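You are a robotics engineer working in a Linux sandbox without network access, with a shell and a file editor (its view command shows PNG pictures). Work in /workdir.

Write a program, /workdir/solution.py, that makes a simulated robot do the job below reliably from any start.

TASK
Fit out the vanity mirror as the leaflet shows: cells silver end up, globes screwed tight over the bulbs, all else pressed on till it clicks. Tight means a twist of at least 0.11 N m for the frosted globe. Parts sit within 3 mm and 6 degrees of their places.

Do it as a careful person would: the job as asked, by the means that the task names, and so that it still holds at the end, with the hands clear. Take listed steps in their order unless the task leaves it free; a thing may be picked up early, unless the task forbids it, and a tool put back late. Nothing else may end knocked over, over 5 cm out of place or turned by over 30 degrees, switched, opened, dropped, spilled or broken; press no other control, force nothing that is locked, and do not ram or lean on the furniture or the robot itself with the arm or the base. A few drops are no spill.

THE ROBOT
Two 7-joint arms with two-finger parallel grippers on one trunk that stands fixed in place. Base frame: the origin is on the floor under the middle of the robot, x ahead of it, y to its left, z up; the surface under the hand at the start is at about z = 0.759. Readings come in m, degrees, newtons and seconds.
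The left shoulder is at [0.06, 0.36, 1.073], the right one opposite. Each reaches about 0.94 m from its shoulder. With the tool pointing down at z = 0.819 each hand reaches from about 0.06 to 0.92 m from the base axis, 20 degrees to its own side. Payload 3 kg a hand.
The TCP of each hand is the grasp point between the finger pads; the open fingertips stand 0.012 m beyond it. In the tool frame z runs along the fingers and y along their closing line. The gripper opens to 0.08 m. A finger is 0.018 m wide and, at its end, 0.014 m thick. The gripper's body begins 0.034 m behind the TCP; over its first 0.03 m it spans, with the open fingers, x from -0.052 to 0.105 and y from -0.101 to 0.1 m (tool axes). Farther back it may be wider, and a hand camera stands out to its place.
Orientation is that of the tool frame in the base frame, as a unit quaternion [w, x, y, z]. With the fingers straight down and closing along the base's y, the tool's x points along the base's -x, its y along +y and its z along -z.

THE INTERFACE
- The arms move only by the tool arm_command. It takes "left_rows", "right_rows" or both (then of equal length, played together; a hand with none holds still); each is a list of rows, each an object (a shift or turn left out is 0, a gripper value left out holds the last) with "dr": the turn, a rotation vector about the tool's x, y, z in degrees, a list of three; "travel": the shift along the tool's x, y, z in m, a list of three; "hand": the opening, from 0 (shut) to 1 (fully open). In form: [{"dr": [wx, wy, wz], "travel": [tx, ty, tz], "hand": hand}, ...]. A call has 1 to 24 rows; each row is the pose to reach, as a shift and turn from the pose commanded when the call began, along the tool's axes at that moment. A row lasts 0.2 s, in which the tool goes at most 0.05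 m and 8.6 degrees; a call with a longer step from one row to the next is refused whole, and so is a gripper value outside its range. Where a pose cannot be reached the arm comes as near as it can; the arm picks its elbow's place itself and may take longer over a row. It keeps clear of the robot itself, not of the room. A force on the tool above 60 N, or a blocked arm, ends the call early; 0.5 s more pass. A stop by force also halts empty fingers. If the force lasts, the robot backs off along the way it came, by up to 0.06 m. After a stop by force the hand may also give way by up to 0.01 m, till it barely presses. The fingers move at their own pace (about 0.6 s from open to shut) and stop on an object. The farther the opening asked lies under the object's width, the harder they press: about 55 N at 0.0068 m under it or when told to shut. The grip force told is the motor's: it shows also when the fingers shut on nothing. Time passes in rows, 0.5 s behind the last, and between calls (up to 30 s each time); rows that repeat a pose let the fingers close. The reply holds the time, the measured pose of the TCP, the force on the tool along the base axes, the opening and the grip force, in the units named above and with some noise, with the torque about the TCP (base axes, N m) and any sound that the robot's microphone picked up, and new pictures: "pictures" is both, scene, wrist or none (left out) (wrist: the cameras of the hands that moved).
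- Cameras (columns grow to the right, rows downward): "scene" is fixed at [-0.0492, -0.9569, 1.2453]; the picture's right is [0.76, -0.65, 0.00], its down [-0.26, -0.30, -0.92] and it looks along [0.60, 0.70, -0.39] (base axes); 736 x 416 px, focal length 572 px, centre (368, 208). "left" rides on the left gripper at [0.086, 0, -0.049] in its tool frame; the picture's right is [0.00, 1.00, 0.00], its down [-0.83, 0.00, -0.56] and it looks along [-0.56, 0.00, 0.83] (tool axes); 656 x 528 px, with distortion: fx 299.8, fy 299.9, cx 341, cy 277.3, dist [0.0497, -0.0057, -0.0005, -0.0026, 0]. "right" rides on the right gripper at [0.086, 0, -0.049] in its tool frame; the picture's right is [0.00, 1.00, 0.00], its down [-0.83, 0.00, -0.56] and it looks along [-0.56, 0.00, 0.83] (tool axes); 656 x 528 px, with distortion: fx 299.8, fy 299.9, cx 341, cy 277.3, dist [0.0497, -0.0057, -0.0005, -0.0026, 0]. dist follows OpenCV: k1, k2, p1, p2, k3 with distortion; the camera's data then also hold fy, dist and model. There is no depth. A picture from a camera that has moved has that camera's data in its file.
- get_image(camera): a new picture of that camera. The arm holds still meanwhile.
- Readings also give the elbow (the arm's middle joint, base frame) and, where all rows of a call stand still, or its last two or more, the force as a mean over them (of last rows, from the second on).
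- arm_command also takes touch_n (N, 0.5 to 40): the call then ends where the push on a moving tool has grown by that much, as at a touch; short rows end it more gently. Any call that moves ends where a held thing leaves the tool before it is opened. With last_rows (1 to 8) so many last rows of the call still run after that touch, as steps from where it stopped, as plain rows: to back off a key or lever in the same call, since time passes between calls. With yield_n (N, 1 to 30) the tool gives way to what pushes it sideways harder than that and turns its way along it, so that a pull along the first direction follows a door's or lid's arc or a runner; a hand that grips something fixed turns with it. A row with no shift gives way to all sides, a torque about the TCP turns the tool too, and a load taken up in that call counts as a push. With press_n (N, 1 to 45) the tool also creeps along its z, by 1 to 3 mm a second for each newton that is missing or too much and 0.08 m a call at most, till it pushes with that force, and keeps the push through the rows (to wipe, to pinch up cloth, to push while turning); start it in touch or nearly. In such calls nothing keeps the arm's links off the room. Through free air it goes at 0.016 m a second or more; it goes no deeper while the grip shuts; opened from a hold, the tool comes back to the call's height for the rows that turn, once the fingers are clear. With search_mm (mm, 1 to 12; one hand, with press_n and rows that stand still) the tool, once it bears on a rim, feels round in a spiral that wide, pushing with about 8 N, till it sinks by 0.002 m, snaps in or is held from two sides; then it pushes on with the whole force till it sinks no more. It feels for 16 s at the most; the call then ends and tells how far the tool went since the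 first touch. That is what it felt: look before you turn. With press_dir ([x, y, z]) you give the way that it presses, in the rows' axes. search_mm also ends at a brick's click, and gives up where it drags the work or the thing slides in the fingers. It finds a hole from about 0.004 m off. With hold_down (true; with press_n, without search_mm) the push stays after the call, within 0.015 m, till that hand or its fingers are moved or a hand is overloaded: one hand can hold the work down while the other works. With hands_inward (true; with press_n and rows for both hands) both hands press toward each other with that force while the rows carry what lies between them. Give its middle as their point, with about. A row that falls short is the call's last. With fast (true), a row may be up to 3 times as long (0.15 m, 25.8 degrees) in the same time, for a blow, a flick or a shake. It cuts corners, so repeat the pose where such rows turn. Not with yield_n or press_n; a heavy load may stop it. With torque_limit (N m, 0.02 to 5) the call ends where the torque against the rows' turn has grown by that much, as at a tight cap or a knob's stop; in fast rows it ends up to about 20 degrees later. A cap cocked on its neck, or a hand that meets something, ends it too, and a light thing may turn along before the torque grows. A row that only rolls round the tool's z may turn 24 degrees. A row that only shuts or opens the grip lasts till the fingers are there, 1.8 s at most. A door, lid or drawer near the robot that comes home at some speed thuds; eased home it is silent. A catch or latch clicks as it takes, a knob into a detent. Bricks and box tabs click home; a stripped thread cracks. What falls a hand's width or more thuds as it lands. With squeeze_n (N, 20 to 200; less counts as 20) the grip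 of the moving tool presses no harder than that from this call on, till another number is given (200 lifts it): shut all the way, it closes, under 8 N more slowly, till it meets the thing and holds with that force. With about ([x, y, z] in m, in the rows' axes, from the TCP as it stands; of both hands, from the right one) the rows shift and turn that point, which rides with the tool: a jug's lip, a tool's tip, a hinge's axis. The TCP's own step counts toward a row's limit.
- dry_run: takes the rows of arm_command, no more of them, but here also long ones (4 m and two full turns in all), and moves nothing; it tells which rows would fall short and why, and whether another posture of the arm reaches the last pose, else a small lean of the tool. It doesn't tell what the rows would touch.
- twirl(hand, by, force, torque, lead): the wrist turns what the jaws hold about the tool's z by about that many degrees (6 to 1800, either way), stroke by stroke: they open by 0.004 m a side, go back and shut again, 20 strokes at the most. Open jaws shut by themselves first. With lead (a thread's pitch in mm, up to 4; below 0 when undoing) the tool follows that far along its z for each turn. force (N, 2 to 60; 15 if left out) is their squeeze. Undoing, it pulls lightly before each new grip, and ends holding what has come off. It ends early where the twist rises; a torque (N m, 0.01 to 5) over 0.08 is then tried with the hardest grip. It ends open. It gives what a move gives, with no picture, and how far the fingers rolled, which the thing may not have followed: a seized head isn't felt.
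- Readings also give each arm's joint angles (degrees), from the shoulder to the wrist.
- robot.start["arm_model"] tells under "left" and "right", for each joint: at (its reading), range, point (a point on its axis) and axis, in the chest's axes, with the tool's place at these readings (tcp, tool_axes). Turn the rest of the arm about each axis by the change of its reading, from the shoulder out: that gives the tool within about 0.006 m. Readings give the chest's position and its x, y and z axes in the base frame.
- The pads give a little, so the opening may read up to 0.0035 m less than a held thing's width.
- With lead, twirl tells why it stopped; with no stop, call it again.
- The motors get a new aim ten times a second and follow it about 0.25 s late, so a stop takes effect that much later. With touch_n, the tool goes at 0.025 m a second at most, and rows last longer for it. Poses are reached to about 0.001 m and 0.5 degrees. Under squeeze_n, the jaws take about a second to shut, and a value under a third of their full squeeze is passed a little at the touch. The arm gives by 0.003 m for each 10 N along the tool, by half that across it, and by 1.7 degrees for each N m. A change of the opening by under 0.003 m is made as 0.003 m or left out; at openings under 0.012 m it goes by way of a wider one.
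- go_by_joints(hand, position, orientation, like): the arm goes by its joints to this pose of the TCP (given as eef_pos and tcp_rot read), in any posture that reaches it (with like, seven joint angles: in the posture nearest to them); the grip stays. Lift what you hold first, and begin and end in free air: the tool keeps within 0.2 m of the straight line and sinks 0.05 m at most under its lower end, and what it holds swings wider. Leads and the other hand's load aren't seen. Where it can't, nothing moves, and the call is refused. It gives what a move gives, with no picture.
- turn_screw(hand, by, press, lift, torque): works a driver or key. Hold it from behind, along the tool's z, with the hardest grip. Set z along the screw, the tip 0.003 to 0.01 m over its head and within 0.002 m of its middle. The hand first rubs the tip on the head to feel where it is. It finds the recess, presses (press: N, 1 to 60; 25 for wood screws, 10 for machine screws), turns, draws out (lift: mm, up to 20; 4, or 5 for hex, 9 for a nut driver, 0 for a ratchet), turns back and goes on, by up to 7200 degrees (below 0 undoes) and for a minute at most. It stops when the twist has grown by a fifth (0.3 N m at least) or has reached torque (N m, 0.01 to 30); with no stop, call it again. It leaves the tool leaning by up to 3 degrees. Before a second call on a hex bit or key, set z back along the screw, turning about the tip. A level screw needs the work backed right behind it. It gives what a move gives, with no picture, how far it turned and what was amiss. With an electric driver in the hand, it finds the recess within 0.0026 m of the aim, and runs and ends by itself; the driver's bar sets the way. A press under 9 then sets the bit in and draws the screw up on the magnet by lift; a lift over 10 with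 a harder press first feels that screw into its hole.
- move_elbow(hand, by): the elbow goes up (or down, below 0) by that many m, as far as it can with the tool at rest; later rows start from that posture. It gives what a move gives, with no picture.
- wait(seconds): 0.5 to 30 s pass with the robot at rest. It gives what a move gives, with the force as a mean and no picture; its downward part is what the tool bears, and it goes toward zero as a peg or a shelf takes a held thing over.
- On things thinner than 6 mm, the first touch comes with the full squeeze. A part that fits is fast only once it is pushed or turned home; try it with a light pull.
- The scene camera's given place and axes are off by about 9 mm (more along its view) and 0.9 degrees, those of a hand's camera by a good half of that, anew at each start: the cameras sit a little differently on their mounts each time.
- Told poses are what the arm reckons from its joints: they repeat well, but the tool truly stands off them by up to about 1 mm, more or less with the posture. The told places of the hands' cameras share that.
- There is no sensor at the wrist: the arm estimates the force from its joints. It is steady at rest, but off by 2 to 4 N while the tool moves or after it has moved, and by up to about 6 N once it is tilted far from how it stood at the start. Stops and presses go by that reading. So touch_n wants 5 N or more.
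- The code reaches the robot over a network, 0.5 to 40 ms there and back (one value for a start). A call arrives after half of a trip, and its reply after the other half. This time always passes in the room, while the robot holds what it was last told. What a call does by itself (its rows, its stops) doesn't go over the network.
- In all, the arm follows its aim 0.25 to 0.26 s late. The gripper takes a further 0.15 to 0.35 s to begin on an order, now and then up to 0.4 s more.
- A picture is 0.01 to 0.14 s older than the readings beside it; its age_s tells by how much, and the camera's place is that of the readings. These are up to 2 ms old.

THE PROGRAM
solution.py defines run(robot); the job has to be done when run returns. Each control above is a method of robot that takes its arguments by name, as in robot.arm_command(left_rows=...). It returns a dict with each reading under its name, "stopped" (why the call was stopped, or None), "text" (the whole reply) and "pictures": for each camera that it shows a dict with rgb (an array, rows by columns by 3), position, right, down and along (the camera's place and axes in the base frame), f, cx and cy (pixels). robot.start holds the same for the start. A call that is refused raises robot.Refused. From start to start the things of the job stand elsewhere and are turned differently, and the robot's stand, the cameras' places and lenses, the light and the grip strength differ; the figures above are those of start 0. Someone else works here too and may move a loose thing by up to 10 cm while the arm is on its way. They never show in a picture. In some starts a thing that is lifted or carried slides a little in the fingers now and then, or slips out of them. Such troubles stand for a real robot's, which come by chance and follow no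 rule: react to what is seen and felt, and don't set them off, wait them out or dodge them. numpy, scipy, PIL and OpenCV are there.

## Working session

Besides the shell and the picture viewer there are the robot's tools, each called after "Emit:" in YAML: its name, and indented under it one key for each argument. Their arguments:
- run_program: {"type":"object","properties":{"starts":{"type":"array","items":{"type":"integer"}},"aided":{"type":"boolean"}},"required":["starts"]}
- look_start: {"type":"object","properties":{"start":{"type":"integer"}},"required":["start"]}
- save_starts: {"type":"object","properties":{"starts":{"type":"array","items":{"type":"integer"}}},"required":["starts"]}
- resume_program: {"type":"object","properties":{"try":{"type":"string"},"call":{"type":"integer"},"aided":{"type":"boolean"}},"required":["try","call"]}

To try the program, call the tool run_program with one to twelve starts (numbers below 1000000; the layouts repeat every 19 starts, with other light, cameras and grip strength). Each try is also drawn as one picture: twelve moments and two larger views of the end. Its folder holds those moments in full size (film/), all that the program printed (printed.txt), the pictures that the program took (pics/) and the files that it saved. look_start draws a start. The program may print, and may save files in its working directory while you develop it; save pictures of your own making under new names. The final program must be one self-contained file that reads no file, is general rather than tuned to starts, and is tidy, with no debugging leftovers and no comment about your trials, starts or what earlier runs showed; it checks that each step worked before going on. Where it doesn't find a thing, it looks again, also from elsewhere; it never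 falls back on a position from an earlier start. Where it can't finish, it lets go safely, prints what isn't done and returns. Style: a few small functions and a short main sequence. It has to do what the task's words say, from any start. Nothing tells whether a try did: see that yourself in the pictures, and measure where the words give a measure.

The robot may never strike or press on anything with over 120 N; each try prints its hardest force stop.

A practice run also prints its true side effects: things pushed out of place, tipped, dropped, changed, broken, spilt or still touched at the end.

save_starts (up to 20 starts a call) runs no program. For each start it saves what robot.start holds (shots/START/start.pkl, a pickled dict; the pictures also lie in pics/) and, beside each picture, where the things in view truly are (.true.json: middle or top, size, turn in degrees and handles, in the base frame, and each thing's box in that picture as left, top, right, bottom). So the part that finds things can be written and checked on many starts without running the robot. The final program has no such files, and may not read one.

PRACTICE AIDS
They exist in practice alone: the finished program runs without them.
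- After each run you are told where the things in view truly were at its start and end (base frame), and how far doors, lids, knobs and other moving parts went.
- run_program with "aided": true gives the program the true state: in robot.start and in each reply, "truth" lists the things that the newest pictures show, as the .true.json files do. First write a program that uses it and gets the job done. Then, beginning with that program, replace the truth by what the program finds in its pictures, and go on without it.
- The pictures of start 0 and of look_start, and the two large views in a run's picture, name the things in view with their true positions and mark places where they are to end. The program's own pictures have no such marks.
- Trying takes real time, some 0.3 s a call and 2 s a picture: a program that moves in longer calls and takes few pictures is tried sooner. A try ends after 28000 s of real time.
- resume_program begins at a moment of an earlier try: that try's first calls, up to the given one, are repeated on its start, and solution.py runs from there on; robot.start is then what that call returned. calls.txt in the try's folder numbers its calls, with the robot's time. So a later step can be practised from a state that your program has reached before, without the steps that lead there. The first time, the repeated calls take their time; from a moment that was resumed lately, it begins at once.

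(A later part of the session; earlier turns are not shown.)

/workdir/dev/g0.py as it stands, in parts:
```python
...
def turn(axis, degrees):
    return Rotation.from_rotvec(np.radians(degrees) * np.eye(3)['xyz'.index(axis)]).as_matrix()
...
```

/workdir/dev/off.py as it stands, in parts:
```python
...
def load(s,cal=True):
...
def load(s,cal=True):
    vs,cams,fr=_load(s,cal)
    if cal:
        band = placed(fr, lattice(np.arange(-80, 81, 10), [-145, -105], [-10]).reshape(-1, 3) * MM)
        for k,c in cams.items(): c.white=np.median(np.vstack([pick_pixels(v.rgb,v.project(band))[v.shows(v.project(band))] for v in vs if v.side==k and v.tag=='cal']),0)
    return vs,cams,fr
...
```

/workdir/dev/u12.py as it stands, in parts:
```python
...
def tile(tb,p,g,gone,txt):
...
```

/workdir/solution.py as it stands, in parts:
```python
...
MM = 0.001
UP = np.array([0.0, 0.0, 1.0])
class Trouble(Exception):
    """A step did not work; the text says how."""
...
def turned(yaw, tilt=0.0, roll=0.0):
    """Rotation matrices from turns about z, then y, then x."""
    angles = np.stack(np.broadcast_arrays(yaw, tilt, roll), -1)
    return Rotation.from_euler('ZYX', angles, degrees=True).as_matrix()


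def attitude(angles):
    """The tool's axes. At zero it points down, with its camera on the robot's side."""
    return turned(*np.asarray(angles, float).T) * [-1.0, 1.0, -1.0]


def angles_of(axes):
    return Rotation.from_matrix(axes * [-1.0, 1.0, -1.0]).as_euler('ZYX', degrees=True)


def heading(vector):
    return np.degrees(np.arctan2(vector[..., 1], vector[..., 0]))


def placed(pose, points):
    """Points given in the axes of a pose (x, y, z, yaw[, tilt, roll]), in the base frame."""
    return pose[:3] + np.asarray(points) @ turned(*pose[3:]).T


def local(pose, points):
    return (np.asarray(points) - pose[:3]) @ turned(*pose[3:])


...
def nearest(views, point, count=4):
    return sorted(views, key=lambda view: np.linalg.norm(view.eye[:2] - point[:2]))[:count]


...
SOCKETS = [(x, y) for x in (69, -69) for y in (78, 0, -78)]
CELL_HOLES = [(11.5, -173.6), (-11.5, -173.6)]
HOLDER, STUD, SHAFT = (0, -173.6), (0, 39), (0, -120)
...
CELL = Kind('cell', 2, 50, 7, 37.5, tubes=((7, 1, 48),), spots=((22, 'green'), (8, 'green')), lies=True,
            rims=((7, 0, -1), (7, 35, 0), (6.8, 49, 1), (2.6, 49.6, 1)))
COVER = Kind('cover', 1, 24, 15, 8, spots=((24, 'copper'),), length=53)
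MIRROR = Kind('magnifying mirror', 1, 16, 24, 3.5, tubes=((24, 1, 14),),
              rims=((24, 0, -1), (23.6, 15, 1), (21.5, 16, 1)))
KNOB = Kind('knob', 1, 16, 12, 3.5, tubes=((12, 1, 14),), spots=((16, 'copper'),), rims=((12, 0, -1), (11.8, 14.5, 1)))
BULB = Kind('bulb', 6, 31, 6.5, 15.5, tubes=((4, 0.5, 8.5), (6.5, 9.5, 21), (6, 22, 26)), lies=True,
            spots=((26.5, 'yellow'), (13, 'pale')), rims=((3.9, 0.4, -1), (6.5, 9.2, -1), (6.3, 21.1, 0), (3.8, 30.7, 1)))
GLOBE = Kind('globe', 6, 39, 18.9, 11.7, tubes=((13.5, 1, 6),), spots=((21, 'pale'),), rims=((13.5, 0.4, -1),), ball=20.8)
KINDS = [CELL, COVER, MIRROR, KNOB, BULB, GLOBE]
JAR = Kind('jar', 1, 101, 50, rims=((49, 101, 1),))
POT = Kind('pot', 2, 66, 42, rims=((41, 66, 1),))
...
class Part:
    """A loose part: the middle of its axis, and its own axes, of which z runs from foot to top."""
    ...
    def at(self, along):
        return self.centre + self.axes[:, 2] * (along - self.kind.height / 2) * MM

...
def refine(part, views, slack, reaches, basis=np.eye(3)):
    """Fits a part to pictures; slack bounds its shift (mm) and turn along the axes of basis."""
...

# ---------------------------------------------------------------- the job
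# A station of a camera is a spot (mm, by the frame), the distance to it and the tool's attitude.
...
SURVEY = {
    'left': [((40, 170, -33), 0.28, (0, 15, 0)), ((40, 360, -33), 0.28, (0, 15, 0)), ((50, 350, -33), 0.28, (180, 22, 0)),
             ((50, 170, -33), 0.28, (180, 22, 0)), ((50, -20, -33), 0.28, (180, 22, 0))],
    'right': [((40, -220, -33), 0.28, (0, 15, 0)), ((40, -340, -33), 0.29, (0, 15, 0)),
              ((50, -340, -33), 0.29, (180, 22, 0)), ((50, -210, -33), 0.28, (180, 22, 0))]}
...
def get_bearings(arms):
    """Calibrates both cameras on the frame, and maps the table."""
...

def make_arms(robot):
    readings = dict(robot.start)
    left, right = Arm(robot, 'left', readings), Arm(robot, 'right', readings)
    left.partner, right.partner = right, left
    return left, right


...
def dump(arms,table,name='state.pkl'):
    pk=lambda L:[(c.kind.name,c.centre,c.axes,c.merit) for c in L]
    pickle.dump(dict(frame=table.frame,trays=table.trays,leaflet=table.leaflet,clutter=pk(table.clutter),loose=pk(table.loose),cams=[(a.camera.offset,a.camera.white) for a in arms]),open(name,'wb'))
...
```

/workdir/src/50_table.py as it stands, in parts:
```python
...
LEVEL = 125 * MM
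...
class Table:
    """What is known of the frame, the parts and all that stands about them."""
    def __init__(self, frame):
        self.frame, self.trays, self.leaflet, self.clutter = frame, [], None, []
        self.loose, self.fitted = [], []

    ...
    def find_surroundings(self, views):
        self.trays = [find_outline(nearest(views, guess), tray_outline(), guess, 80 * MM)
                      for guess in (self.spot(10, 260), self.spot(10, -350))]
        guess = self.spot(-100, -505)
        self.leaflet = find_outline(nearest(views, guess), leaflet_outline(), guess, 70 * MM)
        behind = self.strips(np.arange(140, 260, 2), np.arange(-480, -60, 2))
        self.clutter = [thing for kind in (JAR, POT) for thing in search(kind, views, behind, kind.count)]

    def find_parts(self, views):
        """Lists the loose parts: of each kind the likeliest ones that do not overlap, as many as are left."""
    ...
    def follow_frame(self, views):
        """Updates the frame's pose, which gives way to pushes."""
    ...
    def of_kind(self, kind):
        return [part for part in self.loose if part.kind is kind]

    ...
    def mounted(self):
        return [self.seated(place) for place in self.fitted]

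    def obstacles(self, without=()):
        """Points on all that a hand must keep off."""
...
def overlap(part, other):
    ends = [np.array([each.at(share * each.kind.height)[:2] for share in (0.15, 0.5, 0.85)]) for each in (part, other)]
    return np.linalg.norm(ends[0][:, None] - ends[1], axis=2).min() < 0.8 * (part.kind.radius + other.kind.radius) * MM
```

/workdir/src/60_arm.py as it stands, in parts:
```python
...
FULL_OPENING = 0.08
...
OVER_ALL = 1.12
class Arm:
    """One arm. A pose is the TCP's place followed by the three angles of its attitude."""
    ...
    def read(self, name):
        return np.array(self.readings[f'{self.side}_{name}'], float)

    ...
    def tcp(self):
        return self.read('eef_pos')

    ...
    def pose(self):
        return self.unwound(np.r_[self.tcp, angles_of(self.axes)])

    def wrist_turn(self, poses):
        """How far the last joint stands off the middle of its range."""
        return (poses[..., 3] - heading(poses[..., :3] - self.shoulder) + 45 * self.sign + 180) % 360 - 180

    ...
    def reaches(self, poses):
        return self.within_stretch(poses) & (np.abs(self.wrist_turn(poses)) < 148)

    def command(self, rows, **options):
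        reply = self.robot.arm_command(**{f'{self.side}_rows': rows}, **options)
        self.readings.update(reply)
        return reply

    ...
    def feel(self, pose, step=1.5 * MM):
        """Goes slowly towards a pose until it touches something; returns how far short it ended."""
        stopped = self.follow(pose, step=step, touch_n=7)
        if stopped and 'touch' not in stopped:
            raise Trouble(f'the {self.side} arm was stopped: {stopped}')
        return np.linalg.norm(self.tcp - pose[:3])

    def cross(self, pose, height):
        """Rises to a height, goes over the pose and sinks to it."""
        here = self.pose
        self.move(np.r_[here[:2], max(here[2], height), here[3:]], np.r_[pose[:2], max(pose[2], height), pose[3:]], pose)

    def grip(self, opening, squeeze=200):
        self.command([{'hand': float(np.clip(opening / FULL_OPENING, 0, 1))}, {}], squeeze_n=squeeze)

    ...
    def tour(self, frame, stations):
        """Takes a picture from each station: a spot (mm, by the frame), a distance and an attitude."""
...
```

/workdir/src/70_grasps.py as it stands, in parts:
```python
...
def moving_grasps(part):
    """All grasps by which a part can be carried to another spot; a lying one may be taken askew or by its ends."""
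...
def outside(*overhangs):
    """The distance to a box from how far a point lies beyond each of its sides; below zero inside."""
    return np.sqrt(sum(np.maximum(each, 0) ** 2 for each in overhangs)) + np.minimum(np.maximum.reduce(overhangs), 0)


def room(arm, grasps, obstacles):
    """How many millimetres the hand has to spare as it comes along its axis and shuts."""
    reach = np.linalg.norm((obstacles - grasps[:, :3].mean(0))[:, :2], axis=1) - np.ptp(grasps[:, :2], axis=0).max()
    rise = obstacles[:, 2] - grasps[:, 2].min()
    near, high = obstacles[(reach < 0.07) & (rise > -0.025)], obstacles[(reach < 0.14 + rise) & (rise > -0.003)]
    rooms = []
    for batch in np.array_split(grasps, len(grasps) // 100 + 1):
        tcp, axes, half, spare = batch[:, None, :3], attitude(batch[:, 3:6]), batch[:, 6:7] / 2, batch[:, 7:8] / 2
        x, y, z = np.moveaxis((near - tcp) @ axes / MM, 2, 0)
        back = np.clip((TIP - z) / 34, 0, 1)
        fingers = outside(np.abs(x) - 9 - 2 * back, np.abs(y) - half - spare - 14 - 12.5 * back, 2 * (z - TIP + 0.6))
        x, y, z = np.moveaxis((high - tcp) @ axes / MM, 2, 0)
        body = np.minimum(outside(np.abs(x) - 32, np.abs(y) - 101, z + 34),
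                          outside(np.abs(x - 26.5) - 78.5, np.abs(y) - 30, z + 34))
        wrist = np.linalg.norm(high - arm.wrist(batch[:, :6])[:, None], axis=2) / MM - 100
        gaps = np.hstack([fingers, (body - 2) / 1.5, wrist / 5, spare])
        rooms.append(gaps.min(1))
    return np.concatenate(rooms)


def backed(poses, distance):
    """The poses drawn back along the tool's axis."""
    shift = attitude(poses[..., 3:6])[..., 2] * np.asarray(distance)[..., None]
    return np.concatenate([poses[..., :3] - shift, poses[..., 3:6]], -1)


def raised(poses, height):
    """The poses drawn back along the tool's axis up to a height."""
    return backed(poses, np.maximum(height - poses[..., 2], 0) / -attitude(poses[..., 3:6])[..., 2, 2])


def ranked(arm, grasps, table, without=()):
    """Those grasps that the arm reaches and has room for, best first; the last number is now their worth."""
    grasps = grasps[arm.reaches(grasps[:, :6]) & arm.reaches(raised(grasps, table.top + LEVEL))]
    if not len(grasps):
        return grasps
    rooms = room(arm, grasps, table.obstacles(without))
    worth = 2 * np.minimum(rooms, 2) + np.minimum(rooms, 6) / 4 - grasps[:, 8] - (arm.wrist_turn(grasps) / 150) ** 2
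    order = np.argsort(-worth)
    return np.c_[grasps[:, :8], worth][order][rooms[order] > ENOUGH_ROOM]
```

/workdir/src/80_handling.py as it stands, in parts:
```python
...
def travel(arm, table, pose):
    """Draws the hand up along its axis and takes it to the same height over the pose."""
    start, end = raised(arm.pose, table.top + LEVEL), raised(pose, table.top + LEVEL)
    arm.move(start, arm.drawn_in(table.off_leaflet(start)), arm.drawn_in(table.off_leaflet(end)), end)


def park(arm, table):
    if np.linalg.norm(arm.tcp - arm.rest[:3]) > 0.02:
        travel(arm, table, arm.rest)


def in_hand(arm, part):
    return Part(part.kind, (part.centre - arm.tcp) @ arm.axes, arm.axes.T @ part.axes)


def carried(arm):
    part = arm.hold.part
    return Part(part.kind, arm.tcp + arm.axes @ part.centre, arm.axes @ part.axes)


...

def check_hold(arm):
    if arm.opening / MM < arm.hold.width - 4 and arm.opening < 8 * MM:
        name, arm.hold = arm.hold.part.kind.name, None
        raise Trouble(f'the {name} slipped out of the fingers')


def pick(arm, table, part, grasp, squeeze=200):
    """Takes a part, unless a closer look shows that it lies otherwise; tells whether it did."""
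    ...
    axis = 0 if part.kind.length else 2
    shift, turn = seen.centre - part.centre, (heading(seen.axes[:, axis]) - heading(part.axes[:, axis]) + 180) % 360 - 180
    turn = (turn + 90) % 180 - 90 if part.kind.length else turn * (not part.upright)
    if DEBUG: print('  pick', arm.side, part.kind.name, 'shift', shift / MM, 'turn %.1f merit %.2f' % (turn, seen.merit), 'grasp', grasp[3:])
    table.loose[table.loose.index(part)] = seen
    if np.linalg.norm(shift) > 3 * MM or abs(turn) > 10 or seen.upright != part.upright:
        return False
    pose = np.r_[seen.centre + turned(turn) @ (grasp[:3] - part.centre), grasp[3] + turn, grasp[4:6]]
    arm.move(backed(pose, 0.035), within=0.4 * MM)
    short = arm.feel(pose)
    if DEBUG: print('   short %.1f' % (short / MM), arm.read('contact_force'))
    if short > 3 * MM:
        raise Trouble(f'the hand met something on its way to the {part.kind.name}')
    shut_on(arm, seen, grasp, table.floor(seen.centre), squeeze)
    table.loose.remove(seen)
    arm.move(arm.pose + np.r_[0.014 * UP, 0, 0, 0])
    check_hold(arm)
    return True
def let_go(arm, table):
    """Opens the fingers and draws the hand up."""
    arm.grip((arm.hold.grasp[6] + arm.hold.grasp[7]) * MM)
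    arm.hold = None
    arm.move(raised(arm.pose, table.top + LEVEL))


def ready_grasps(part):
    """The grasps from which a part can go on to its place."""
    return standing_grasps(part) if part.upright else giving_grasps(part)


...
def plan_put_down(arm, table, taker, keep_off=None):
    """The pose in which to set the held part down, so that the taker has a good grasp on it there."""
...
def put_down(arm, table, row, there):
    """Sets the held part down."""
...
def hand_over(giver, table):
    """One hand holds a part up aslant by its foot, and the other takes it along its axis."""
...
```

View /workdir/v/a.png

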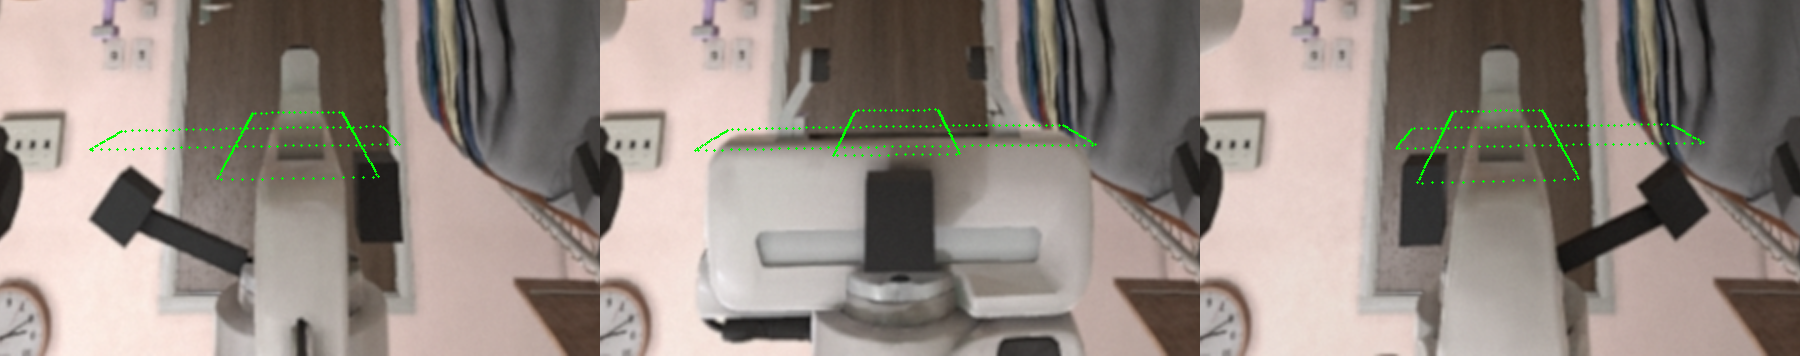

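```bash
cd /workdir && python - <<'E'
import re
def sub(f,a,b):
    s=open(f).read(); assert a in s,(f,a); open(f,'w').write(s.replace(a,b))
sub('src/60_arm.py',"'touch' not in stopped","'as much as was asked' not in stopped")
sub('src/70_grasps.py',"""outside(np.abs(x) - 32, np.abs(y) - 101, z + 34),
                          outside(np.abs(x - 26.5) - 78.5, np.abs(y) - 30, z + 34))""","""outside(np.abs(x) - 27, np.abs(y) - 101, z + 34),
                          outside(np.abs(x - 26.5) - 78.5, np.abs(y) - 24, z + 41))""")
sub('src/70_grasps.py',"""    order = np.argsort(-worth)
""","""    for tried in table.tried:
        alike = np.abs((grasps[:, 3] - tried[3] + 90) % 180 - 90) < 20
        worth -= 2.5 * alike * (np.linalg.norm(grasps[:, :3] - tried[:3], axis=1) < 5 * MM)
    order = np.argsort(-worth)
""")
sub('src/50_table.py',"self.loose, self.fitted = [], []","self.loose, self.fitted, self.tried = [], [], []")
sub('src/80_handling.py',"""    arm.move(backed(pose, 0.035), within=0.4 * MM)
""","""    table.tried.append(pose)
    arm.move(backed(pose, 0.035), within=0.4 * MM)
""")
sub('src/80_handling.py',"""    check_hold(arm)
    return True
""","""    check_hold(arm)
    table.tried.pop()
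    return True
""")
s=open('src/90_job.py').read()
s=s[:s.index('def make_arms')]
s=s.replace('# ---------------------------------------------------------------- the job','# ---------------------------------------------------------------- looking about')
open('src/65_survey.py','w').write(s.rstrip()+'''


def look_again(arms, table, turn):
    """Lists the loose parts anew, from stations that are turned a little."""
    views = []
    for arm in arms:
        arm.grip(FULL_OPENING)
        views += arm.tour(table.frame, [(spot, distance, np.add(angles, [turn, 0, 0]))
                                        for spot, distance, angles in SURVEY[arm.side]])
        arm.cross(arm.rest, OVER_ALL)
    table.follow_frame(nearest(views, table.frame, 3))
    table.find_surroundings(views)
    table.find_parts(views)


''')
E
cat > src/85_fitting.py <<'E'
# ---------------------------------------------------------------- fitting

@dataclass(frozen=True)
class Place:
    """Where a part belongs, with the heights of its foot by the frame."""
    kind: Kind
    spot: tuple
    entry: float  # where it can first strike something
    catch: float  # where it comes to rest by itself
    foot: float   # where it ends


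PLACES = ([Place(CELL, spot, 7, -29, -29) for spot in CELL_HOLES]
          + [Place(COVER, HOLDER, 21, 8, 1), Place(MIRROR, STUD, -5, -9, -10), Place(KNOB, SHAFT, 1, -8, -9)]
          + [Place(BULB, spot, 0, -8.5, -9.5) for spot in SOCKETS]
          + [Place(GLOBE, spot, 22, -5.3, -7.3) for spot in SOCKETS])
HARDEST_PUSH, TIGHT, STROKE = 56, 0.19, 80


def fitting_pose(arm, table, place, yaw, foot):
    """The pose that stands the held part upright over its place, with its foot at a height."""
    part, axes = arm.hold.part, attitude([yaw, 0, 0])
    axes = Rotation.align_vectors(UP, axes @ part.axes[:, 2])[0].as_matrix() @ axes
    if part.kind.length:
        axes = turned((table.frame[3] - heading(axes @ part.axes[:, 0]) + 90) % 180 - 90) @ axes
    return np.r_[placed(table.frame, np.r_[place.spot, foot] * MM) - axes @ part.at(0), angles_of(axes)]


def foot_height(arm, table):
    return (carried(arm).at(0)[2] - table.frame[2]) / MM


def choose_yaw(arm, table, place):
    """The turn of the hand that leaves it most room at the place, and for a globe through a whole stroke."""
    poses = np.array([fitting_pose(arm, table, place, yaw, place.foot) for yaw in range(0, 360, 10)])
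    rows = np.c_[poses, np.tile([arm.hold.grasp[6], 14, 0], (len(poses), 1))]
    without = [part for part in table.mounted() if overlap(part, table.seated(place))]
    others = table.obstacles()
    others = others[np.linalg.norm((others - table.seated(place).centre)[:, :2], axis=1) > (arm.hold.grasp[6] / 2 + 1) * MM]
    inward = np.cos(np.radians(poses[:, 3] - heading(table.spot(0, -40)[:3] - poses[:, :3])))
    worth = np.minimum(room(arm, rows, others), 5) - 99 * ~arm.reaches(poses)
    if place.kind is GLOBE:
        worth = ndimage.minimum_filter1d(worth, STROKE // 10 + 3, mode='wrap')
    worth = np.roll(worth + 0.5 * inward - 2 * (arm.wrist_turn(poses) / 150) ** 2, STROKE // 20 * (place.kind is GLOBE))
    return poses[worth.argmax(), 3]


def look_in_hand(arm, view):
    """Updates the hold by a picture, for a part may slide in the fingers."""
    check_hold(arm)
    seen = refine(carried(arm), [view], [1, 0.2, 2, 0.5, 3, 0], (8, 5, 3, 2, 2), arm.axes)
    held = in_hand(arm, seen)
    if DEBUG: print('  in hand', (held.centre - arm.hold.part.centre) / MM, held.axes[:, 2] * 57.3, arm.hold.part.axes[:, 2] * 57.3, 'merit %.2f' % seen.merit)


def aim(arm, table, place):
    """Brings the held part over its place, by two looks at the frame; returns the hand's turn."""
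    yaw = choose_yaw(arm, table, place)
    travel(arm, table, fitting_pose(arm, table, place, yaw, place.entry))
    views = [arm.look()]
    table.follow_frame(views)
    arm.move(fitting_pose(arm, table, place, yaw, max(place.entry + 12, 30)))
    views.append(arm.look())
    share = table.follow_frame(views)
    if DEBUG: print('  aim yaw %.0f' % yaw, table.frame[:3] / MM, '%.2f share %.2f' % (table.frame[3], share))
    look_in_hand(arm, views[1])
    return yaw


def lower(arm, table, place, yaw):
    """Lowers the held part until it rests in its place; where it lands on a rim, it tries beside."""
    for radius, angle in [(0, 0)] + [(radius, angle) for radius in (1, 2) for angle in (0, 180, 90, 270, 45, 225, 135, 315)]:
        aside = np.r_[turned(yaw + angle)[:, 0] * radius * MM, 0, 0, 0]
        arm.move(fitting_pose(arm, table, place, yaw, max(place.entry + 3, foot_height(arm, table) * (radius > 0) + 2)) + aside, within=0.25 * MM)
        idle = arm.read('contact_force')
        arm.feel(fitting_pose(arm, table, place, yaw, place.foot - 3) + aside)
        if DEBUG: print('  lowered', radius, angle, 'to %.1f' % foot_height(arm, table), arm.read('contact_force') - idle); spy(arm, place)
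        if foot_height(arm, table) < place.catch + 2:
            return idle
        arm.move(arm.pose + np.r_[4 * MM * UP, 0, 0, 0])
    raise Trouble(f'the {place.kind.name} does not go into its place')


def press(arm, idle):
    """Pushes down step by step, giving way to the sides, until there is a click; then eases off."""
    aimed, reply = arm.tcp, {'text': '', 'stopped': None}
    for _ in range(30):
        push = arm.read('contact_force') - idle
        if 'heard' in reply['text'] or reply['stopped'] or push[2] > HARDEST_PUSH:
            break
        step = (push * [0.12, 0.12, 0] - 1.2 * UP) * MM
        reply, aimed = arm.command([{'travel': (step @ arm.axes).tolist()}]), aimed + step
        if DEBUG: LOG.append('%.1f/%.0f' % (arm.tcp[2] / MM, (arm.read('contact_force') - idle)[2]))
    if DEBUG: print('  pressed', *LOG, reply['stopped'], extra(reply)); LOG.clear()
    if not reply['stopped']:
        arm.command([{'travel': ((arm.tcp - aimed) @ arm.axes).tolist()}])
    return 'heard' in reply['text']


def screw(arm):
    """Turns a globe, stroke by stroke, until it is tight; returns how far it went."""
    start, total = arm.pose, 0.0
    for _ in range(16):
        before = arm.pose[3]
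        reply = arm.robot.twirl(hand=arm.side, by=STROKE, force=15, lead=1.5, torque=TIGHT)
        arm.readings.update(reply)
        total += before - arm.pose[3]
        if DEBUG: LOG.append('%.0f/%.1f' % (total, arm.tcp[2] / MM))
        if 'torque asked' in reply['text']:
            if DEBUG: print('  screwed', *LOG, extra(reply)); LOG.clear()
            return total
        arm.move(np.r_[start[:2], arm.tcp[2], start[3:]], within=0.5 * MM)
    raise Trouble('the globe does not get tight')


def standing_proud(table, place, views):
    """By how many millimetres a part stands above its seat; None where it does not show there."""
    seated = table.seated(place)
    seen = refine(seated, views, [0.4, 0.4, 3, 0, 0, 0], (8, 5, 3, 2, 2))
    if DEBUG: print('  seen', (seen.centre - seated.centre) / MM, 'merit %.2f' % seen.merit)
    return (seen.centre - seated.centre)[2] / MM if seen.merit > 0.35 else None


def fit_part(arm, table, place):
    """Puts the held part in its place, makes it fast, lets go and looks whether it sits right."""
    idle = lower(arm, table, place, aim(arm, table, place))
    if place.kind is GLOBE:
        screw(arm)
    elif place.kind is not CELL and foot_height(arm, table) > place.foot - 1 and not press(arm, idle):
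        raise Trouble(f'the {place.kind.name} did not click')
    if DEBUG: print('  foot %.1f' % foot_height(arm, table), arm.read('contact_force') - idle)
    arm.hold.grasp[7] = 14
    let_go(arm, table)
    table.fitted.append(place)
    views = [arm.look()]
    table.follow_frame(views)
    standing_proud(table, place, views)


E
cat > src/90_job.py <<'E'
# ---------------------------------------------------------------- the job

@dataclass
class Move:
    """A way to take a part; one that is not ready only brings it to a better spot."""
    worth: float
    arm: Arm
    part: Part
    grasp: np.ndarray
    ready: bool


def taker_of(arms, part):
    return arms[0] if part.upright else arms[1]


def moves(arms, table, part, without=()):
    """The best ways to take a part, supposing that some others were gone."""
    taker, gone = taker_of(arms, part), [part, *without]
    found = [Move(grasp[8] + 3, taker, part, grasp, True) for grasp in ranked(taker, ready_grasps(part), table, gone)[:1]]
    if not found or found[0].worth < 6:
        found += [Move(grasp[8], arm, part, grasp, False)
                  for arm in arms for grasp in ranked(arm, moving_grasps(part), table, gone)[:1]]
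    return found


def best(choices):
    return max(choices, key=lambda move: move.worth, default=None)


def next_move(arms, table, kind):
    """The best move on a part of a kind, or on a neighbour that is in the way; and the spot to keep clear."""
    parts = table.of_kind(kind)
    move, keep_off = best([move for part in parts for move in moves(arms, table, part)]), None
    for part, other in itertools.product(parts, table.loose):
        if (move is None or move.worth < 2) and 0 < np.linalg.norm(other.centre - part.centre) < 0.07:
            after = best(moves(arms, table, part, [other]))
            first = after and best([each for each in moves(arms, table, other)])
            if first and (move is None or min(after.worth, first.worth) - 1.5 > move.worth):
                move, keep_off = Move(min(after.worth, first.worth) - 1.5, first.arm, other, first.grasp, False), part.centre
    if move is None:
        raise Trouble(f'no {kind.name} can be taken')
    return move, keep_off


def fetch(arms, table, kind):
    """Gets a part of a kind into the left hand, top first."""
    for _ in range(10):
        move, keep_off = next_move(arms, table, kind)
        if DEBUG: print(' move', move.arm.side, move.part.kind.name, 'upright' if move.part.upright else 'lying', local(table.frame, move.part.centre) / MM, 'worth %.1f' % move.worth, 'ready', move.ready); mark('move')
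        if not pick(move.arm, table, move.part, move.grasp, 200 if move.ready or move.part.upright else 20):
            continue
        if move.ready:
            return hand_over(move.arm, table) if move.arm is arms[1] else None
        put_down(move.arm, table, *plan_put_down(move.arm, table, taker_of(arms, move.part), keep_off))
    raise Trouble(f'no {kind.name} comes to hand')


def clear_hands(arms, table):
    """Sets down what the hands hold and takes them out of the way."""
    for arm in arms:
        try:
            arm.move(raised(arm.pose, table.top + LEVEL))
            if arm.hold:
                check_hold(arm)
                put_down(arm, table, *plan_put_down(arm, table, taker_of(arms, carried(arm))))
        except Trouble as trouble:
            print(trouble)
        park(arm, table)


def fit_out(arms, table):
    """Fits the parts in the leaflet's order; after a trouble it looks at everything again and goes on."""
    troubles = 0
    while len(table.fitted) < len(PLACES):
        place = PLACES[len(table.fitted)]
        if DEBUG: print('PLACE', len(table.fitted), place.kind.name, place.spot, 't', arms[0].readings['t'])
        try:
            fetch(arms, table, place.kind)
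            fit_part(arms[0], table, place)
        except Trouble as trouble:
            print(trouble)
            troubles += 1
            clear_hands(arms, table)
            if troubles > MOST_TROUBLES:
                return
            look_again(arms, table, (0, 15, -15)[troubles % 3])
            if DEBUG: compare()


def make_arms(robot):
    readings = dict(robot.start)
    left, right = Arm(robot, 'left', readings), Arm(robot, 'right', readings)
    left.partner, right.partner = right, left
    return left, right


def run(robot):
    arms = make_arms(robot)
    table = get_bearings(arms)
    fit_out(arms, table)
    clear_hands(arms, table)
E
cat > dev/tail.py <<'E'


# ================================================================ dev tail
import pickle, base64, traceback
DEBUG=True; LOG=[]; MOST_TROUBLES=OPT.get('troubles',4)
np.set_printoptions(precision=1,suppress=True,linewidth=220)
G=dict(n=OPT.get('n0',0),states=[],looks=[],truth={},arms=None,table=None)
NAMES={'cell':CELL,'cover':COVER,'magni':MIRROR,'knob':KNOB,'bulb':BULB,'globe':GLOBE}
def extra(r): return [l[:150] for l in r['text'].split('\n') if not l.startswith(('left','right','chest','t:'))]
class Counting:
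    def __init__(s,r): s.r=r; s.start=r.start; s.Refused=r.Refused
    def __getattr__(s,k):
        def f(**a):
            out=getattr(s.r,k)(**a); G['n']+=1
            if k=='get_image' and out.get('truth'): G['truth']=out['truth']
            if 'heard' in out.get('text',''): print('    [%d]'%G['n'],[l for l in out['text'].split('\n') if 'heard' in l])
            return out
        return f
def state():
    t,arms=G['table'],G['arms']; pk=lambda L:[(c.kind.name,c.centre,c.axes,c.merit) for c in L]
    return dict(frame=t.frame,trays=t.trays,leaflet=t.leaflet,clutter=pk(t.clutter),loose=pk(t.loose),fitted=len(t.fitted),tried=list(t.tried),cams=[(a.camera.offset,a.camera.white) for a in arms])
def mark(label):
    G['states'].append((G['n'],label,state())); print('    [%d] mark'%G['n'])
def save(): pickle.dump(dict(states=G['states'],looks=G['looks']),open('log.pkl','wb'))
_look=Arm.look
def look(self):
    v=_look(self); G['looks'].append(dict(n=G['n'],side=self.side,p=v.tcp,R=v.axes,w=v.opening,pic={k:x for k,x in v.picture.items() if k!='rgb'},truth=G['truth'],hold=self.hold and (self.hold.part.kind.name,self.hold.part.centre,self.hold.part.axes),frame=G['table'] and G['table'].frame)); return v
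Arm.look=look
def true_of(kind,at):
    c=[t for t in G['truth'] if any(n in t['name'] and k is kind for n,k in NAMES.items())]
    return min(c,key=lambda t:np.linalg.norm(t['centre']-at),default=None)
def spy(arm,place): pass
def compare():
    t=G['table']; print('  LOOSE',[(p.kind.name[:3],round(float(p.merit),2),*(local(t.frame,p.centre)[:2]*1e3).round().astype(int).tolist()) for p in t.loose])
def restore(arms,st):
    K={k.name:k for k in KINDS+[JAR,POT]}; t=Table(st['frame']); t.trays,t.leaflet=st['trays'],st['leaflet']
    t.clutter,t.loose=([Part(K[n],c,a,m) for n,c,a,m in st[k]] for k in ('clutter','loose')); t.fitted=PLACES[:st.get('fitted',0)]; t.tried=st.get('tried',[])
    for a,(o,w) in zip(arms,st['cams']): a.camera.offset,a.camera.white=o,w
    return t
def begin(robot):
    robot=Counting(robot); G['arms']=arms=make_arms(robot)
    if STATE:
        if 'left_eef_pos' not in arms[0].readings: arms[0].readings.update(robot.wait(seconds=0.5))
        G['table']=restore(arms,pickle.loads(base64.b64decode(STATE)))
    else: G['table']=get_bearings(arms)
    compare(); return arms,G['table']
def job(arms,table):
    if 'upto' in OPT: del PLACES[OPT['upto']:]
    fit_out(arms,table); clear_hands(arms,table)
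def run(robot):
    try: job(*begin(robot))
    except Exception: print(traceback.format_exc()[-900:])
    save(); print('END fitted',G['table'] and len(G['table'].fitted),'calls',G['n'],'looks',len(G['looks']))
E
cat > mk.py <<'E'
"""mk.py [try:call] [key=value ...] [extra.py] -> dev build of solution.py ; mk.py final -> tidy build"""
import sys,glob,pickle,base64,re
src=''.join(open(f).read() for f in sorted(glob.glob('/workdir/src/*.py')))
if sys.argv[1:]==['final']:
    out=''.join(l for l in src.splitlines(True) if 'if DEBUG' not in l)
else:
    opt,state,extra={},None,''
    for a in sys.argv[1:]:
        if ':' in a:
            t,n=a.split(':'); n=int(n); opt['n0']=n
            try: S=pickle.load(open(f'/workdir/runs/{t}/log.pkl','rb'))['states']; st=[s for s in S if s[0]<=n][-1][2]
            except FileNotFoundError: st=pickle.load(open(f'/workdir/runs/{t}/state.pkl','rb'))
            state=base64.b64encode(pickle.dumps(st)).decode()
        elif '=' in a: k,v=a.split('='); opt[k]=eval(v)
        else: extra+=open(a).read()
    out=src+f'\nOPT={opt!r}\nSTATE={state!r}\n'+open('/workdir/dev/tail.py').read()+extra
compile(out,'solution.py','exec'); open('/workdir/solution.py','w').write(out); print('built',len(out.splitlines()),'lines')
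E
grep -n "90.4" runs/015_start0/calls.txt; head -3 runs/015_start0/calls.txt; ls runs/015_start0/pics | head -4
```

```text
49:49 90.4 s arm_command
1 2.5 s arm_command
2 3.9 s arm_command
3 3.9 s get_image
000_left.json
000_left.png
000_right.json
000_right.png
```

```bash
cd /workdir && python mk.py 015_start0:49 upto=5 troubles=1
```

```text
built 1424 lines
```

Emit:
resume_program:
  try: "015_start0"
  call: 49

```text
start 0: the program ran to its end; ended at 318 s after 175 calls; force stops 0; side effects: none; picture: runs/016_start0/film.png
truly, at the start (base frame, m): vanity mirror frame middle [0.581, 0.14, 0.779], turned -87.0 degrees; battery cell middle [0.48, 0.555, 0.789], turned 54.0 degrees; battery cell middle [0.598, 0.43, 0.789], turned 81.0 degrees; small bulb middle [0.674, -0.142, 0.771], turned -76.0 degrees; small bulb middle [0.597, 0.314, 0.766], turned -26.0 degrees; small bulb middle [0.496, -0.042, 0.766], turned 170.0 degrees; small bulb middle [0.509, 0.367, 0.78], turned -87.0 degrees; small bulb middle [0.538, -0.156, 0.771], turned 72.0 degrees; frosted globe middle [0.552, 0.529, 0.784], turned -87.0 degrees; frosted globe middle [0.602, -0.083, 0.784], turned -88.0 degrees; frosted globe middle [0.556, 0.449, 0.784], turned -87.0 degrees; frosted globe middle [0.605, -0.163, 0.784], turned -88.0 degrees; frosted globe middle [0.561, 0.37, 0.784], turned -87.0 degrees; frosted globe middle [0.572, -0.265, 0.784], turned 13.0 degrees; battery cover middle [0.622, 0.373, 0.776], turned -87.0 degrees; dimmer knob middle [0.546, -0.198, 0.772], turned -134.0 degrees
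truly, at the end (base frame, m): vanity mirror frame middle [0.581, 0.14, 0.779], turned -87.0 degrees; small bulb middle [0.673, -0.142, 0.771], turned -166.0 degrees; small bulb middle [0.496, -0.042, 0.766], turned 170.0 degrees; small bulb middle [0.509, 0.367, 0.78], turned -87.0 degrees; small bulb middle [0.537, -0.156, 0.771], turned 148.0 degrees; frosted globe middle [0.552, 0.529, 0.784], turned -87.0 degrees; frosted globe middle [0.602, -0.083, 0.784], turned -88.0 degrees; frosted globe middle [0.556, 0.449, 0.784], turned -87.0 degrees; frosted globe middle [0.605, -0.163, 0.784], turned -88.0 degrees; frosted globe middle [0.561, 0.37, 0.784], turned -87.0 degrees; frosted globe middle [0.572, -0.265, 0.784], turned 13.0 degrees; battery cover middle [0.589, 0.008, 0.805], turned -87.0 degrees; dimmer knob middle [0.586, 0.062, 0.791], turned -93.0 degrees; magnifying mirror middle [0.577, 0.22, 0.79], turned 171.0 degrees; vanity mirror leaflet middle [0.618, -0.524, 0.892], turned -87.0 degrees; left bulb tray middle [0.564, 0.45, 0.769], turned -87.0 degrees
.    5.5]
   short 0.5 [-2.4 -2.4 -1.9]
  aim yaw -10 [579.5 181.4 792.6] 3.39 share 0.68
  in hand [ 0.1 -0.2 -0.2] [  1.3   0.6 -57.3] [ -0.    0.  -57.3] merit 0.76
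  lowered 0 0 to -29.7 [-0.3 -1.5  5.6]
  foot -29.7 [-0.3 -1.5  5.6]
  seen [ 0.2  0.2 -0.2] merit 0.50
PLACE 2 cover (0, -173.6) t 155.8
 move left cover upright [ 55.3 188.8 -17. ] worth 8.4 ready True
    [95] mark
  pick left cover shift [0.2 0.2 0.2] turn 0.4 merit 0.93 grasp [ 3.   0.   0.  30.  12.   5.4]
   short 0.6 [-2.2 -2.9 -1.8]
  aim yaw 3 [579.3 181.2 792.6] 3.42 share 0.67
  in hand [-0.   0.  -0.5] [  0.3   0.3 -57.3] [ -0.2   0.3 -57.3] merit 0.92
  lowered 0 0 to 1.5 [-0.5  2.4  1.6]
    [120] ['heard: snap']
  pressed 814.8/4 814.7/6 814.6/9 814.6/10 813.8/13 None ['heard: snap']
  foot 0.4 [-1.   1.2  2.7]
  seen [-0.  -0.   0.1] merit 0.95
PLACE 3 magnifying mirror (0, 39) t 190.9
 move right magnifying mirror upright [  66.8 -386.4  -20.1] worth 4.1 ready False
    [124] mark
  pick right magnifying mirror shift [-0.2 -0.2  0.6] turn 0.0 merit 0.79 grasp [30.  15.   0.  48.  12.   4.1]
   short 1.1 [-1.6 -0.2  0.5]
 move left magnifying mirror upright [  65.5 -276.2  -19.5] worth 8.3 ready True
    [142] mark
  pick left magnifying mirror shift [ 0.5 -0.2  0. ] turn -0.0 merit 0.72 grasp [340.    0.    0.   48.   12.    5.3]
   short 0.7 [-2.5 -2.6 -2.8]
  aim yaw -70 [580.2 181.  792.6] 3.34 share 0.61
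  in hand [-0.   0.2 -0.1] [  1.1   0.2 -57.3] [  0.1   0.  -57.3] merit 0.74
  lowered 0 0 to -8.7 [-1.  -1.   3.6]
    [175] ['heard: snap']
  pressed 799.6/6 799.5/8 799.5/10 799.5/15 799.4/17 799.4/19 799.4/22 799.4/23 799.3/28 799.3/30 799.3/32 799.2/34 799.1/36 798.2/36 None ['heard: snap']
  foot -10.2 [-0.2 -1.2  3.6]
  seen [-0.1  0.3  0.2] merit 0.82
PLACE 4 knob (0, -120) t 269.5
 move left knob upright [ -56.2 -376.5  -19.8] worth 7.4 ready True
    [179] mark
  pick left knob shift [ 0.6 -0.1  0.3] turn 0.0 merit 0.88 grasp [270.    0.    0.   24.   12.    4.4]
   short 0.6 [-1.4 -1.9 -0.7]
  aim yaw -50 [579.6 181.  792.6] 3.44 share 0.71
  in hand [ 1.   0.1 -0.8] [  1.9  -0.1 -57.3] [  0.    0.  -57.3] merit 0.86
  lowered 0 0 to -7.6 [0.3 0.6 0.9]
    [217] ['heard: snap']
  pressed 804.6/3 804.6/6 804.6/10 804.5/11 804.5/14 804.5/16 804.5/17 804.5/19 804.4/23 804.4/24 804.4/27 804.4/29 804.4/30 804.3/35 804.3/36 804.3/38 804.2/40 803.5/39 None ['heard: snap']
  foot -8.8 [0.8 0.9 1.2]
  seen [-0.1  0.  -0.2] merit 0.86
END fitted 5 calls 224 looks 27
```

```bash
cd /workdir && sed -i 's/Place(COVER, HOLDER, 21, 8, 1)/Place(COVER, HOLDER, 21, 1.5, 0.5)/' src/85_fitting.py && sed -i "s/^    save(); print('END/    G['table'] and mark('end'); save(); print('END/" dev/tail.py && python - <<'E'
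import pickle
L=pickle.load(open('/workdir/runs/016_start0/log.pkl','rb')); n,l,st=L['states'][-1]; st=dict(st); st['loose']=[p for p in st['loose'] if p[0]!='knob']; st['fitted']=5
L['states'].append((224,'end',st)); pickle.dump(L,open('/workdir/runs/016_start0/log.pkl','wb'))
E
tail -2 runs/016_start0/calls.txt; python mk.py 016_start0:224 troubles=2
```

```text
223 316.6 s arm_command
224 317.5 s arm_command
built 1424 lines
```

Emit:
resume_program:
  try: "016_start0"
  call: 224

```text
start 0: the program ran to its end; ended at 1196 s after 531 calls; force stops 0; side effects: none; picture: runs/017_start0/film.png
truly, at the start (base frame, m): vanity mirror frame middle [0.581, 0.14, 0.779], turned -87.0 degrees; battery cell middle [0.48, 0.555, 0.789], turned 54.0 degrees; battery cell middle [0.598, 0.43, 0.789], turned 81.0 degrees; small bulb middle [0.674, -0.142, 0.771], turned -76.0 degrees; small bulb middle [0.597, 0.314, 0.766], turned -26.0 degrees; small bulb middle [0.496, -0.042, 0.766], turned 170.0 degrees; small bulb middle [0.509, 0.367, 0.78], turned -87.0 degrees; small bulb middle [0.538, -0.156, 0.771], turned 72.0 degrees; frosted globe middle [0.552, 0.529, 0.784], turned -87.0 degrees; frosted globe middle [0.602, -0.083, 0.784], turned -88.0 degrees; frosted globe middle [0.556, 0.449, 0.784], turned -87.0 degrees; frosted globe middle [0.605, -0.163, 0.784], turned -88.0 degrees; frosted globe middle [0.561, 0.37, 0.784], turned -87.0 degrees; frosted globe middle [0.572, -0.265, 0.784], turned 13.0 degrees; battery cover middle [0.622, 0.373, 0.776], turned -87.0 degrees; dimmer knob middle [0.546, -0.198, 0.772], turned -134.0 degrees
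truly, at the end (base frame, m): vanity mirror frame middle [0.58, 0.141, 0.779], turned -87.0 degrees; small bulb middle [0.505, 0.255, 0.798], turned -72.0 degrees; small bulb middle [0.652, 0.108, 0.798], turned -139.0 degrees; small bulb middle [0.59, -0.018, 0.766], turned 91.0 degrees; small bulb middle [0.647, 0.186, 0.798], turned -91.0 degrees; small bulb middle [0.642, 0.263, 0.798], turned -127.0 degrees; small bulb middle [0.509, 0.178, 0.798], turned -59.0 degrees; frosted globe middle [0.551, 0.529, 0.784], turned -87.0 degrees; frosted globe middle [0.602, -0.083, 0.784], turned -88.0 degrees; frosted globe middle [0.556, 0.449, 0.784], turned -87.0 degrees; frosted globe middle [0.605, -0.163, 0.784], turned -88.0 degrees; frosted globe middle [0.56, 0.369, 0.784], turned -87.0 degrees; frosted globe middle [0.572, -0.265, 0.784], turned 13.0 degrees; battery cover middle [0.588, 0.008, 0.805], turned -87.0 degrees; dimmer knob middle [0.585, 0.062, 0.791], turned -93.0 degrees; magnifying mirror middle [0.576, 0.22, 0.79], turned 171.0 degrees
] worth 8.4 ready True
    [524] mark
the bulb is not where it was seen
  LOOSE [('glo', 0.92, 4, -346), ('glo', 0.9, 5, -266), ('glo', 0.85, -35, -446), ('glo', 0.79, -8, 189), ('glo', 0.79, -8, 349), ('bul', 0.76, -64, -335), ('glo', 0.75, -8, 270), ('bul', 0.64, -3, -199)]
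PLACE 9 bulb (-69, 0) t 873.8
 move left bulb lying [ -63.6 -334.6  -21.7] worth 0.3 ready False
    [559] mark
  pick left bulb shift [ 0.9  0.1 -0.6] turn 0.4 merit 0.77 grasp [327.3   0.    0.   31.   12.    0.3]
   short 0.7 [-1.1 -1.6 -1.8]
 move right bulb lying [  56.4 -298.1  -22.4] worth 8.0 ready True
    [575] mark
  pick right bulb shift [0.1 0.1 1.1] turn 0.3 merit 0.71 grasp [50.  0.  0. 13. 12.  5.]
   short 0.3 [-1.4 -1.8  0.1]
  hand over [ 0.7  1.7 -2.5] [ 0.  0. -1.] 0.6542553191489362
  aim yaw -50 [580.6 182.  792.6] 3.46 share 0.69
  in hand [-0.7  0.1  0.7] [ -0.6  -0.2 -57.3] [ -0.2  -0.  -57.3] merit 0.79
  lowered 0 0 to -6.4 [ 0.3 -2.2  0.3]
  lowered 1 0 to -0.0 [-0.8  0.6  0.7]
  lowered 1 180 to -6.0 [1.3 1.1 2. ]
  lowered 1 90 to -0.4 [-0.7 -0.3 -0.9]
  lowered 1 270 to -6.1 [ 0.2 -0.2  0.2]
  lowered 1 45 to -0.0 [ 0.5 -0.7  0.6]
  lowered 1 225 to -6.0 [0.1 0.7 0.3]
  lowered 1 135 to -5.9 [ 0.8 -0.8  1.1]
  lowered 1 315 to -0.6 [-0.7 -0.4  1. ]
  lowered 2 0 to 1.4 [-1.4 -0.5  0.8]
  lowered 2 180 to -1.6 [1.9 0.2 0.7]
  lowered 2 90 to -0.0 [ 0.2 -1.1  1.8]
  lowered 2 270 to 0.1 [0.7 3.3 0.4]
  lowered 2 45 to 0.4 [-1.  -0.9  0. ]
  lowered 2 225 to -5.7 [1.9 1.  1.3]
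  lowered 2 135 to 0.5 [-1.6 -0.5  1.6]
  lowered 2 315 to 0.3 [ 0.2 -1.4  1.1]
the bulb does not go into its place
  LOOSE [('glo', 0.94, 7, -265), ('glo', 0.9, 6, -345), ('glo', 0.82, -33, -445), ('glo', 0.75, -7, 350), ('glo', 0.72, -7, 269), ('glo', 0.69, -8, 189), ('bul', 0.62, -1, -199), ('bul', 0.57, 37, 180)]
PLACE 9 bulb (-69, 0) t 1142.7
 move left bulb upright [ 37.3 180.4 -12.2] worth 8.5 ready True
    [723] mark
  pick left bulb shift [ 0.2 -1.   0.6] turn 0.0 merit 0.72 grasp [320.    0.    0.   13.   12.    5.5]
   short 0.3 [ 0.4 -0.2 -1.8]
  aim yaw -50 [579.  181.  792.6] 3.41 share 0.63
  in hand [-0.4  0.1  0.6] [  0.2   0.3 -57.3] [ -0.1  -0.  -57.3] merit 0.76
  lowered 0 0 to -7.3 [-0.7 -0.5  0.2]
    [746] ['heard: snap']
  pressed 813.3/2 813.2/5 813.2/10 813.1/12 812.2/13 None ['heard: snap']
  foot -8.5 [ 3.3  0.8 -1.7]
  seen [ 0.1 -0.1  0.9] merit 0.73
PLACE 10 bulb (-69, -78) t 1183.6
no bulb can be taken
    [755] mark
END fitted 10 calls 755 looks 71
```

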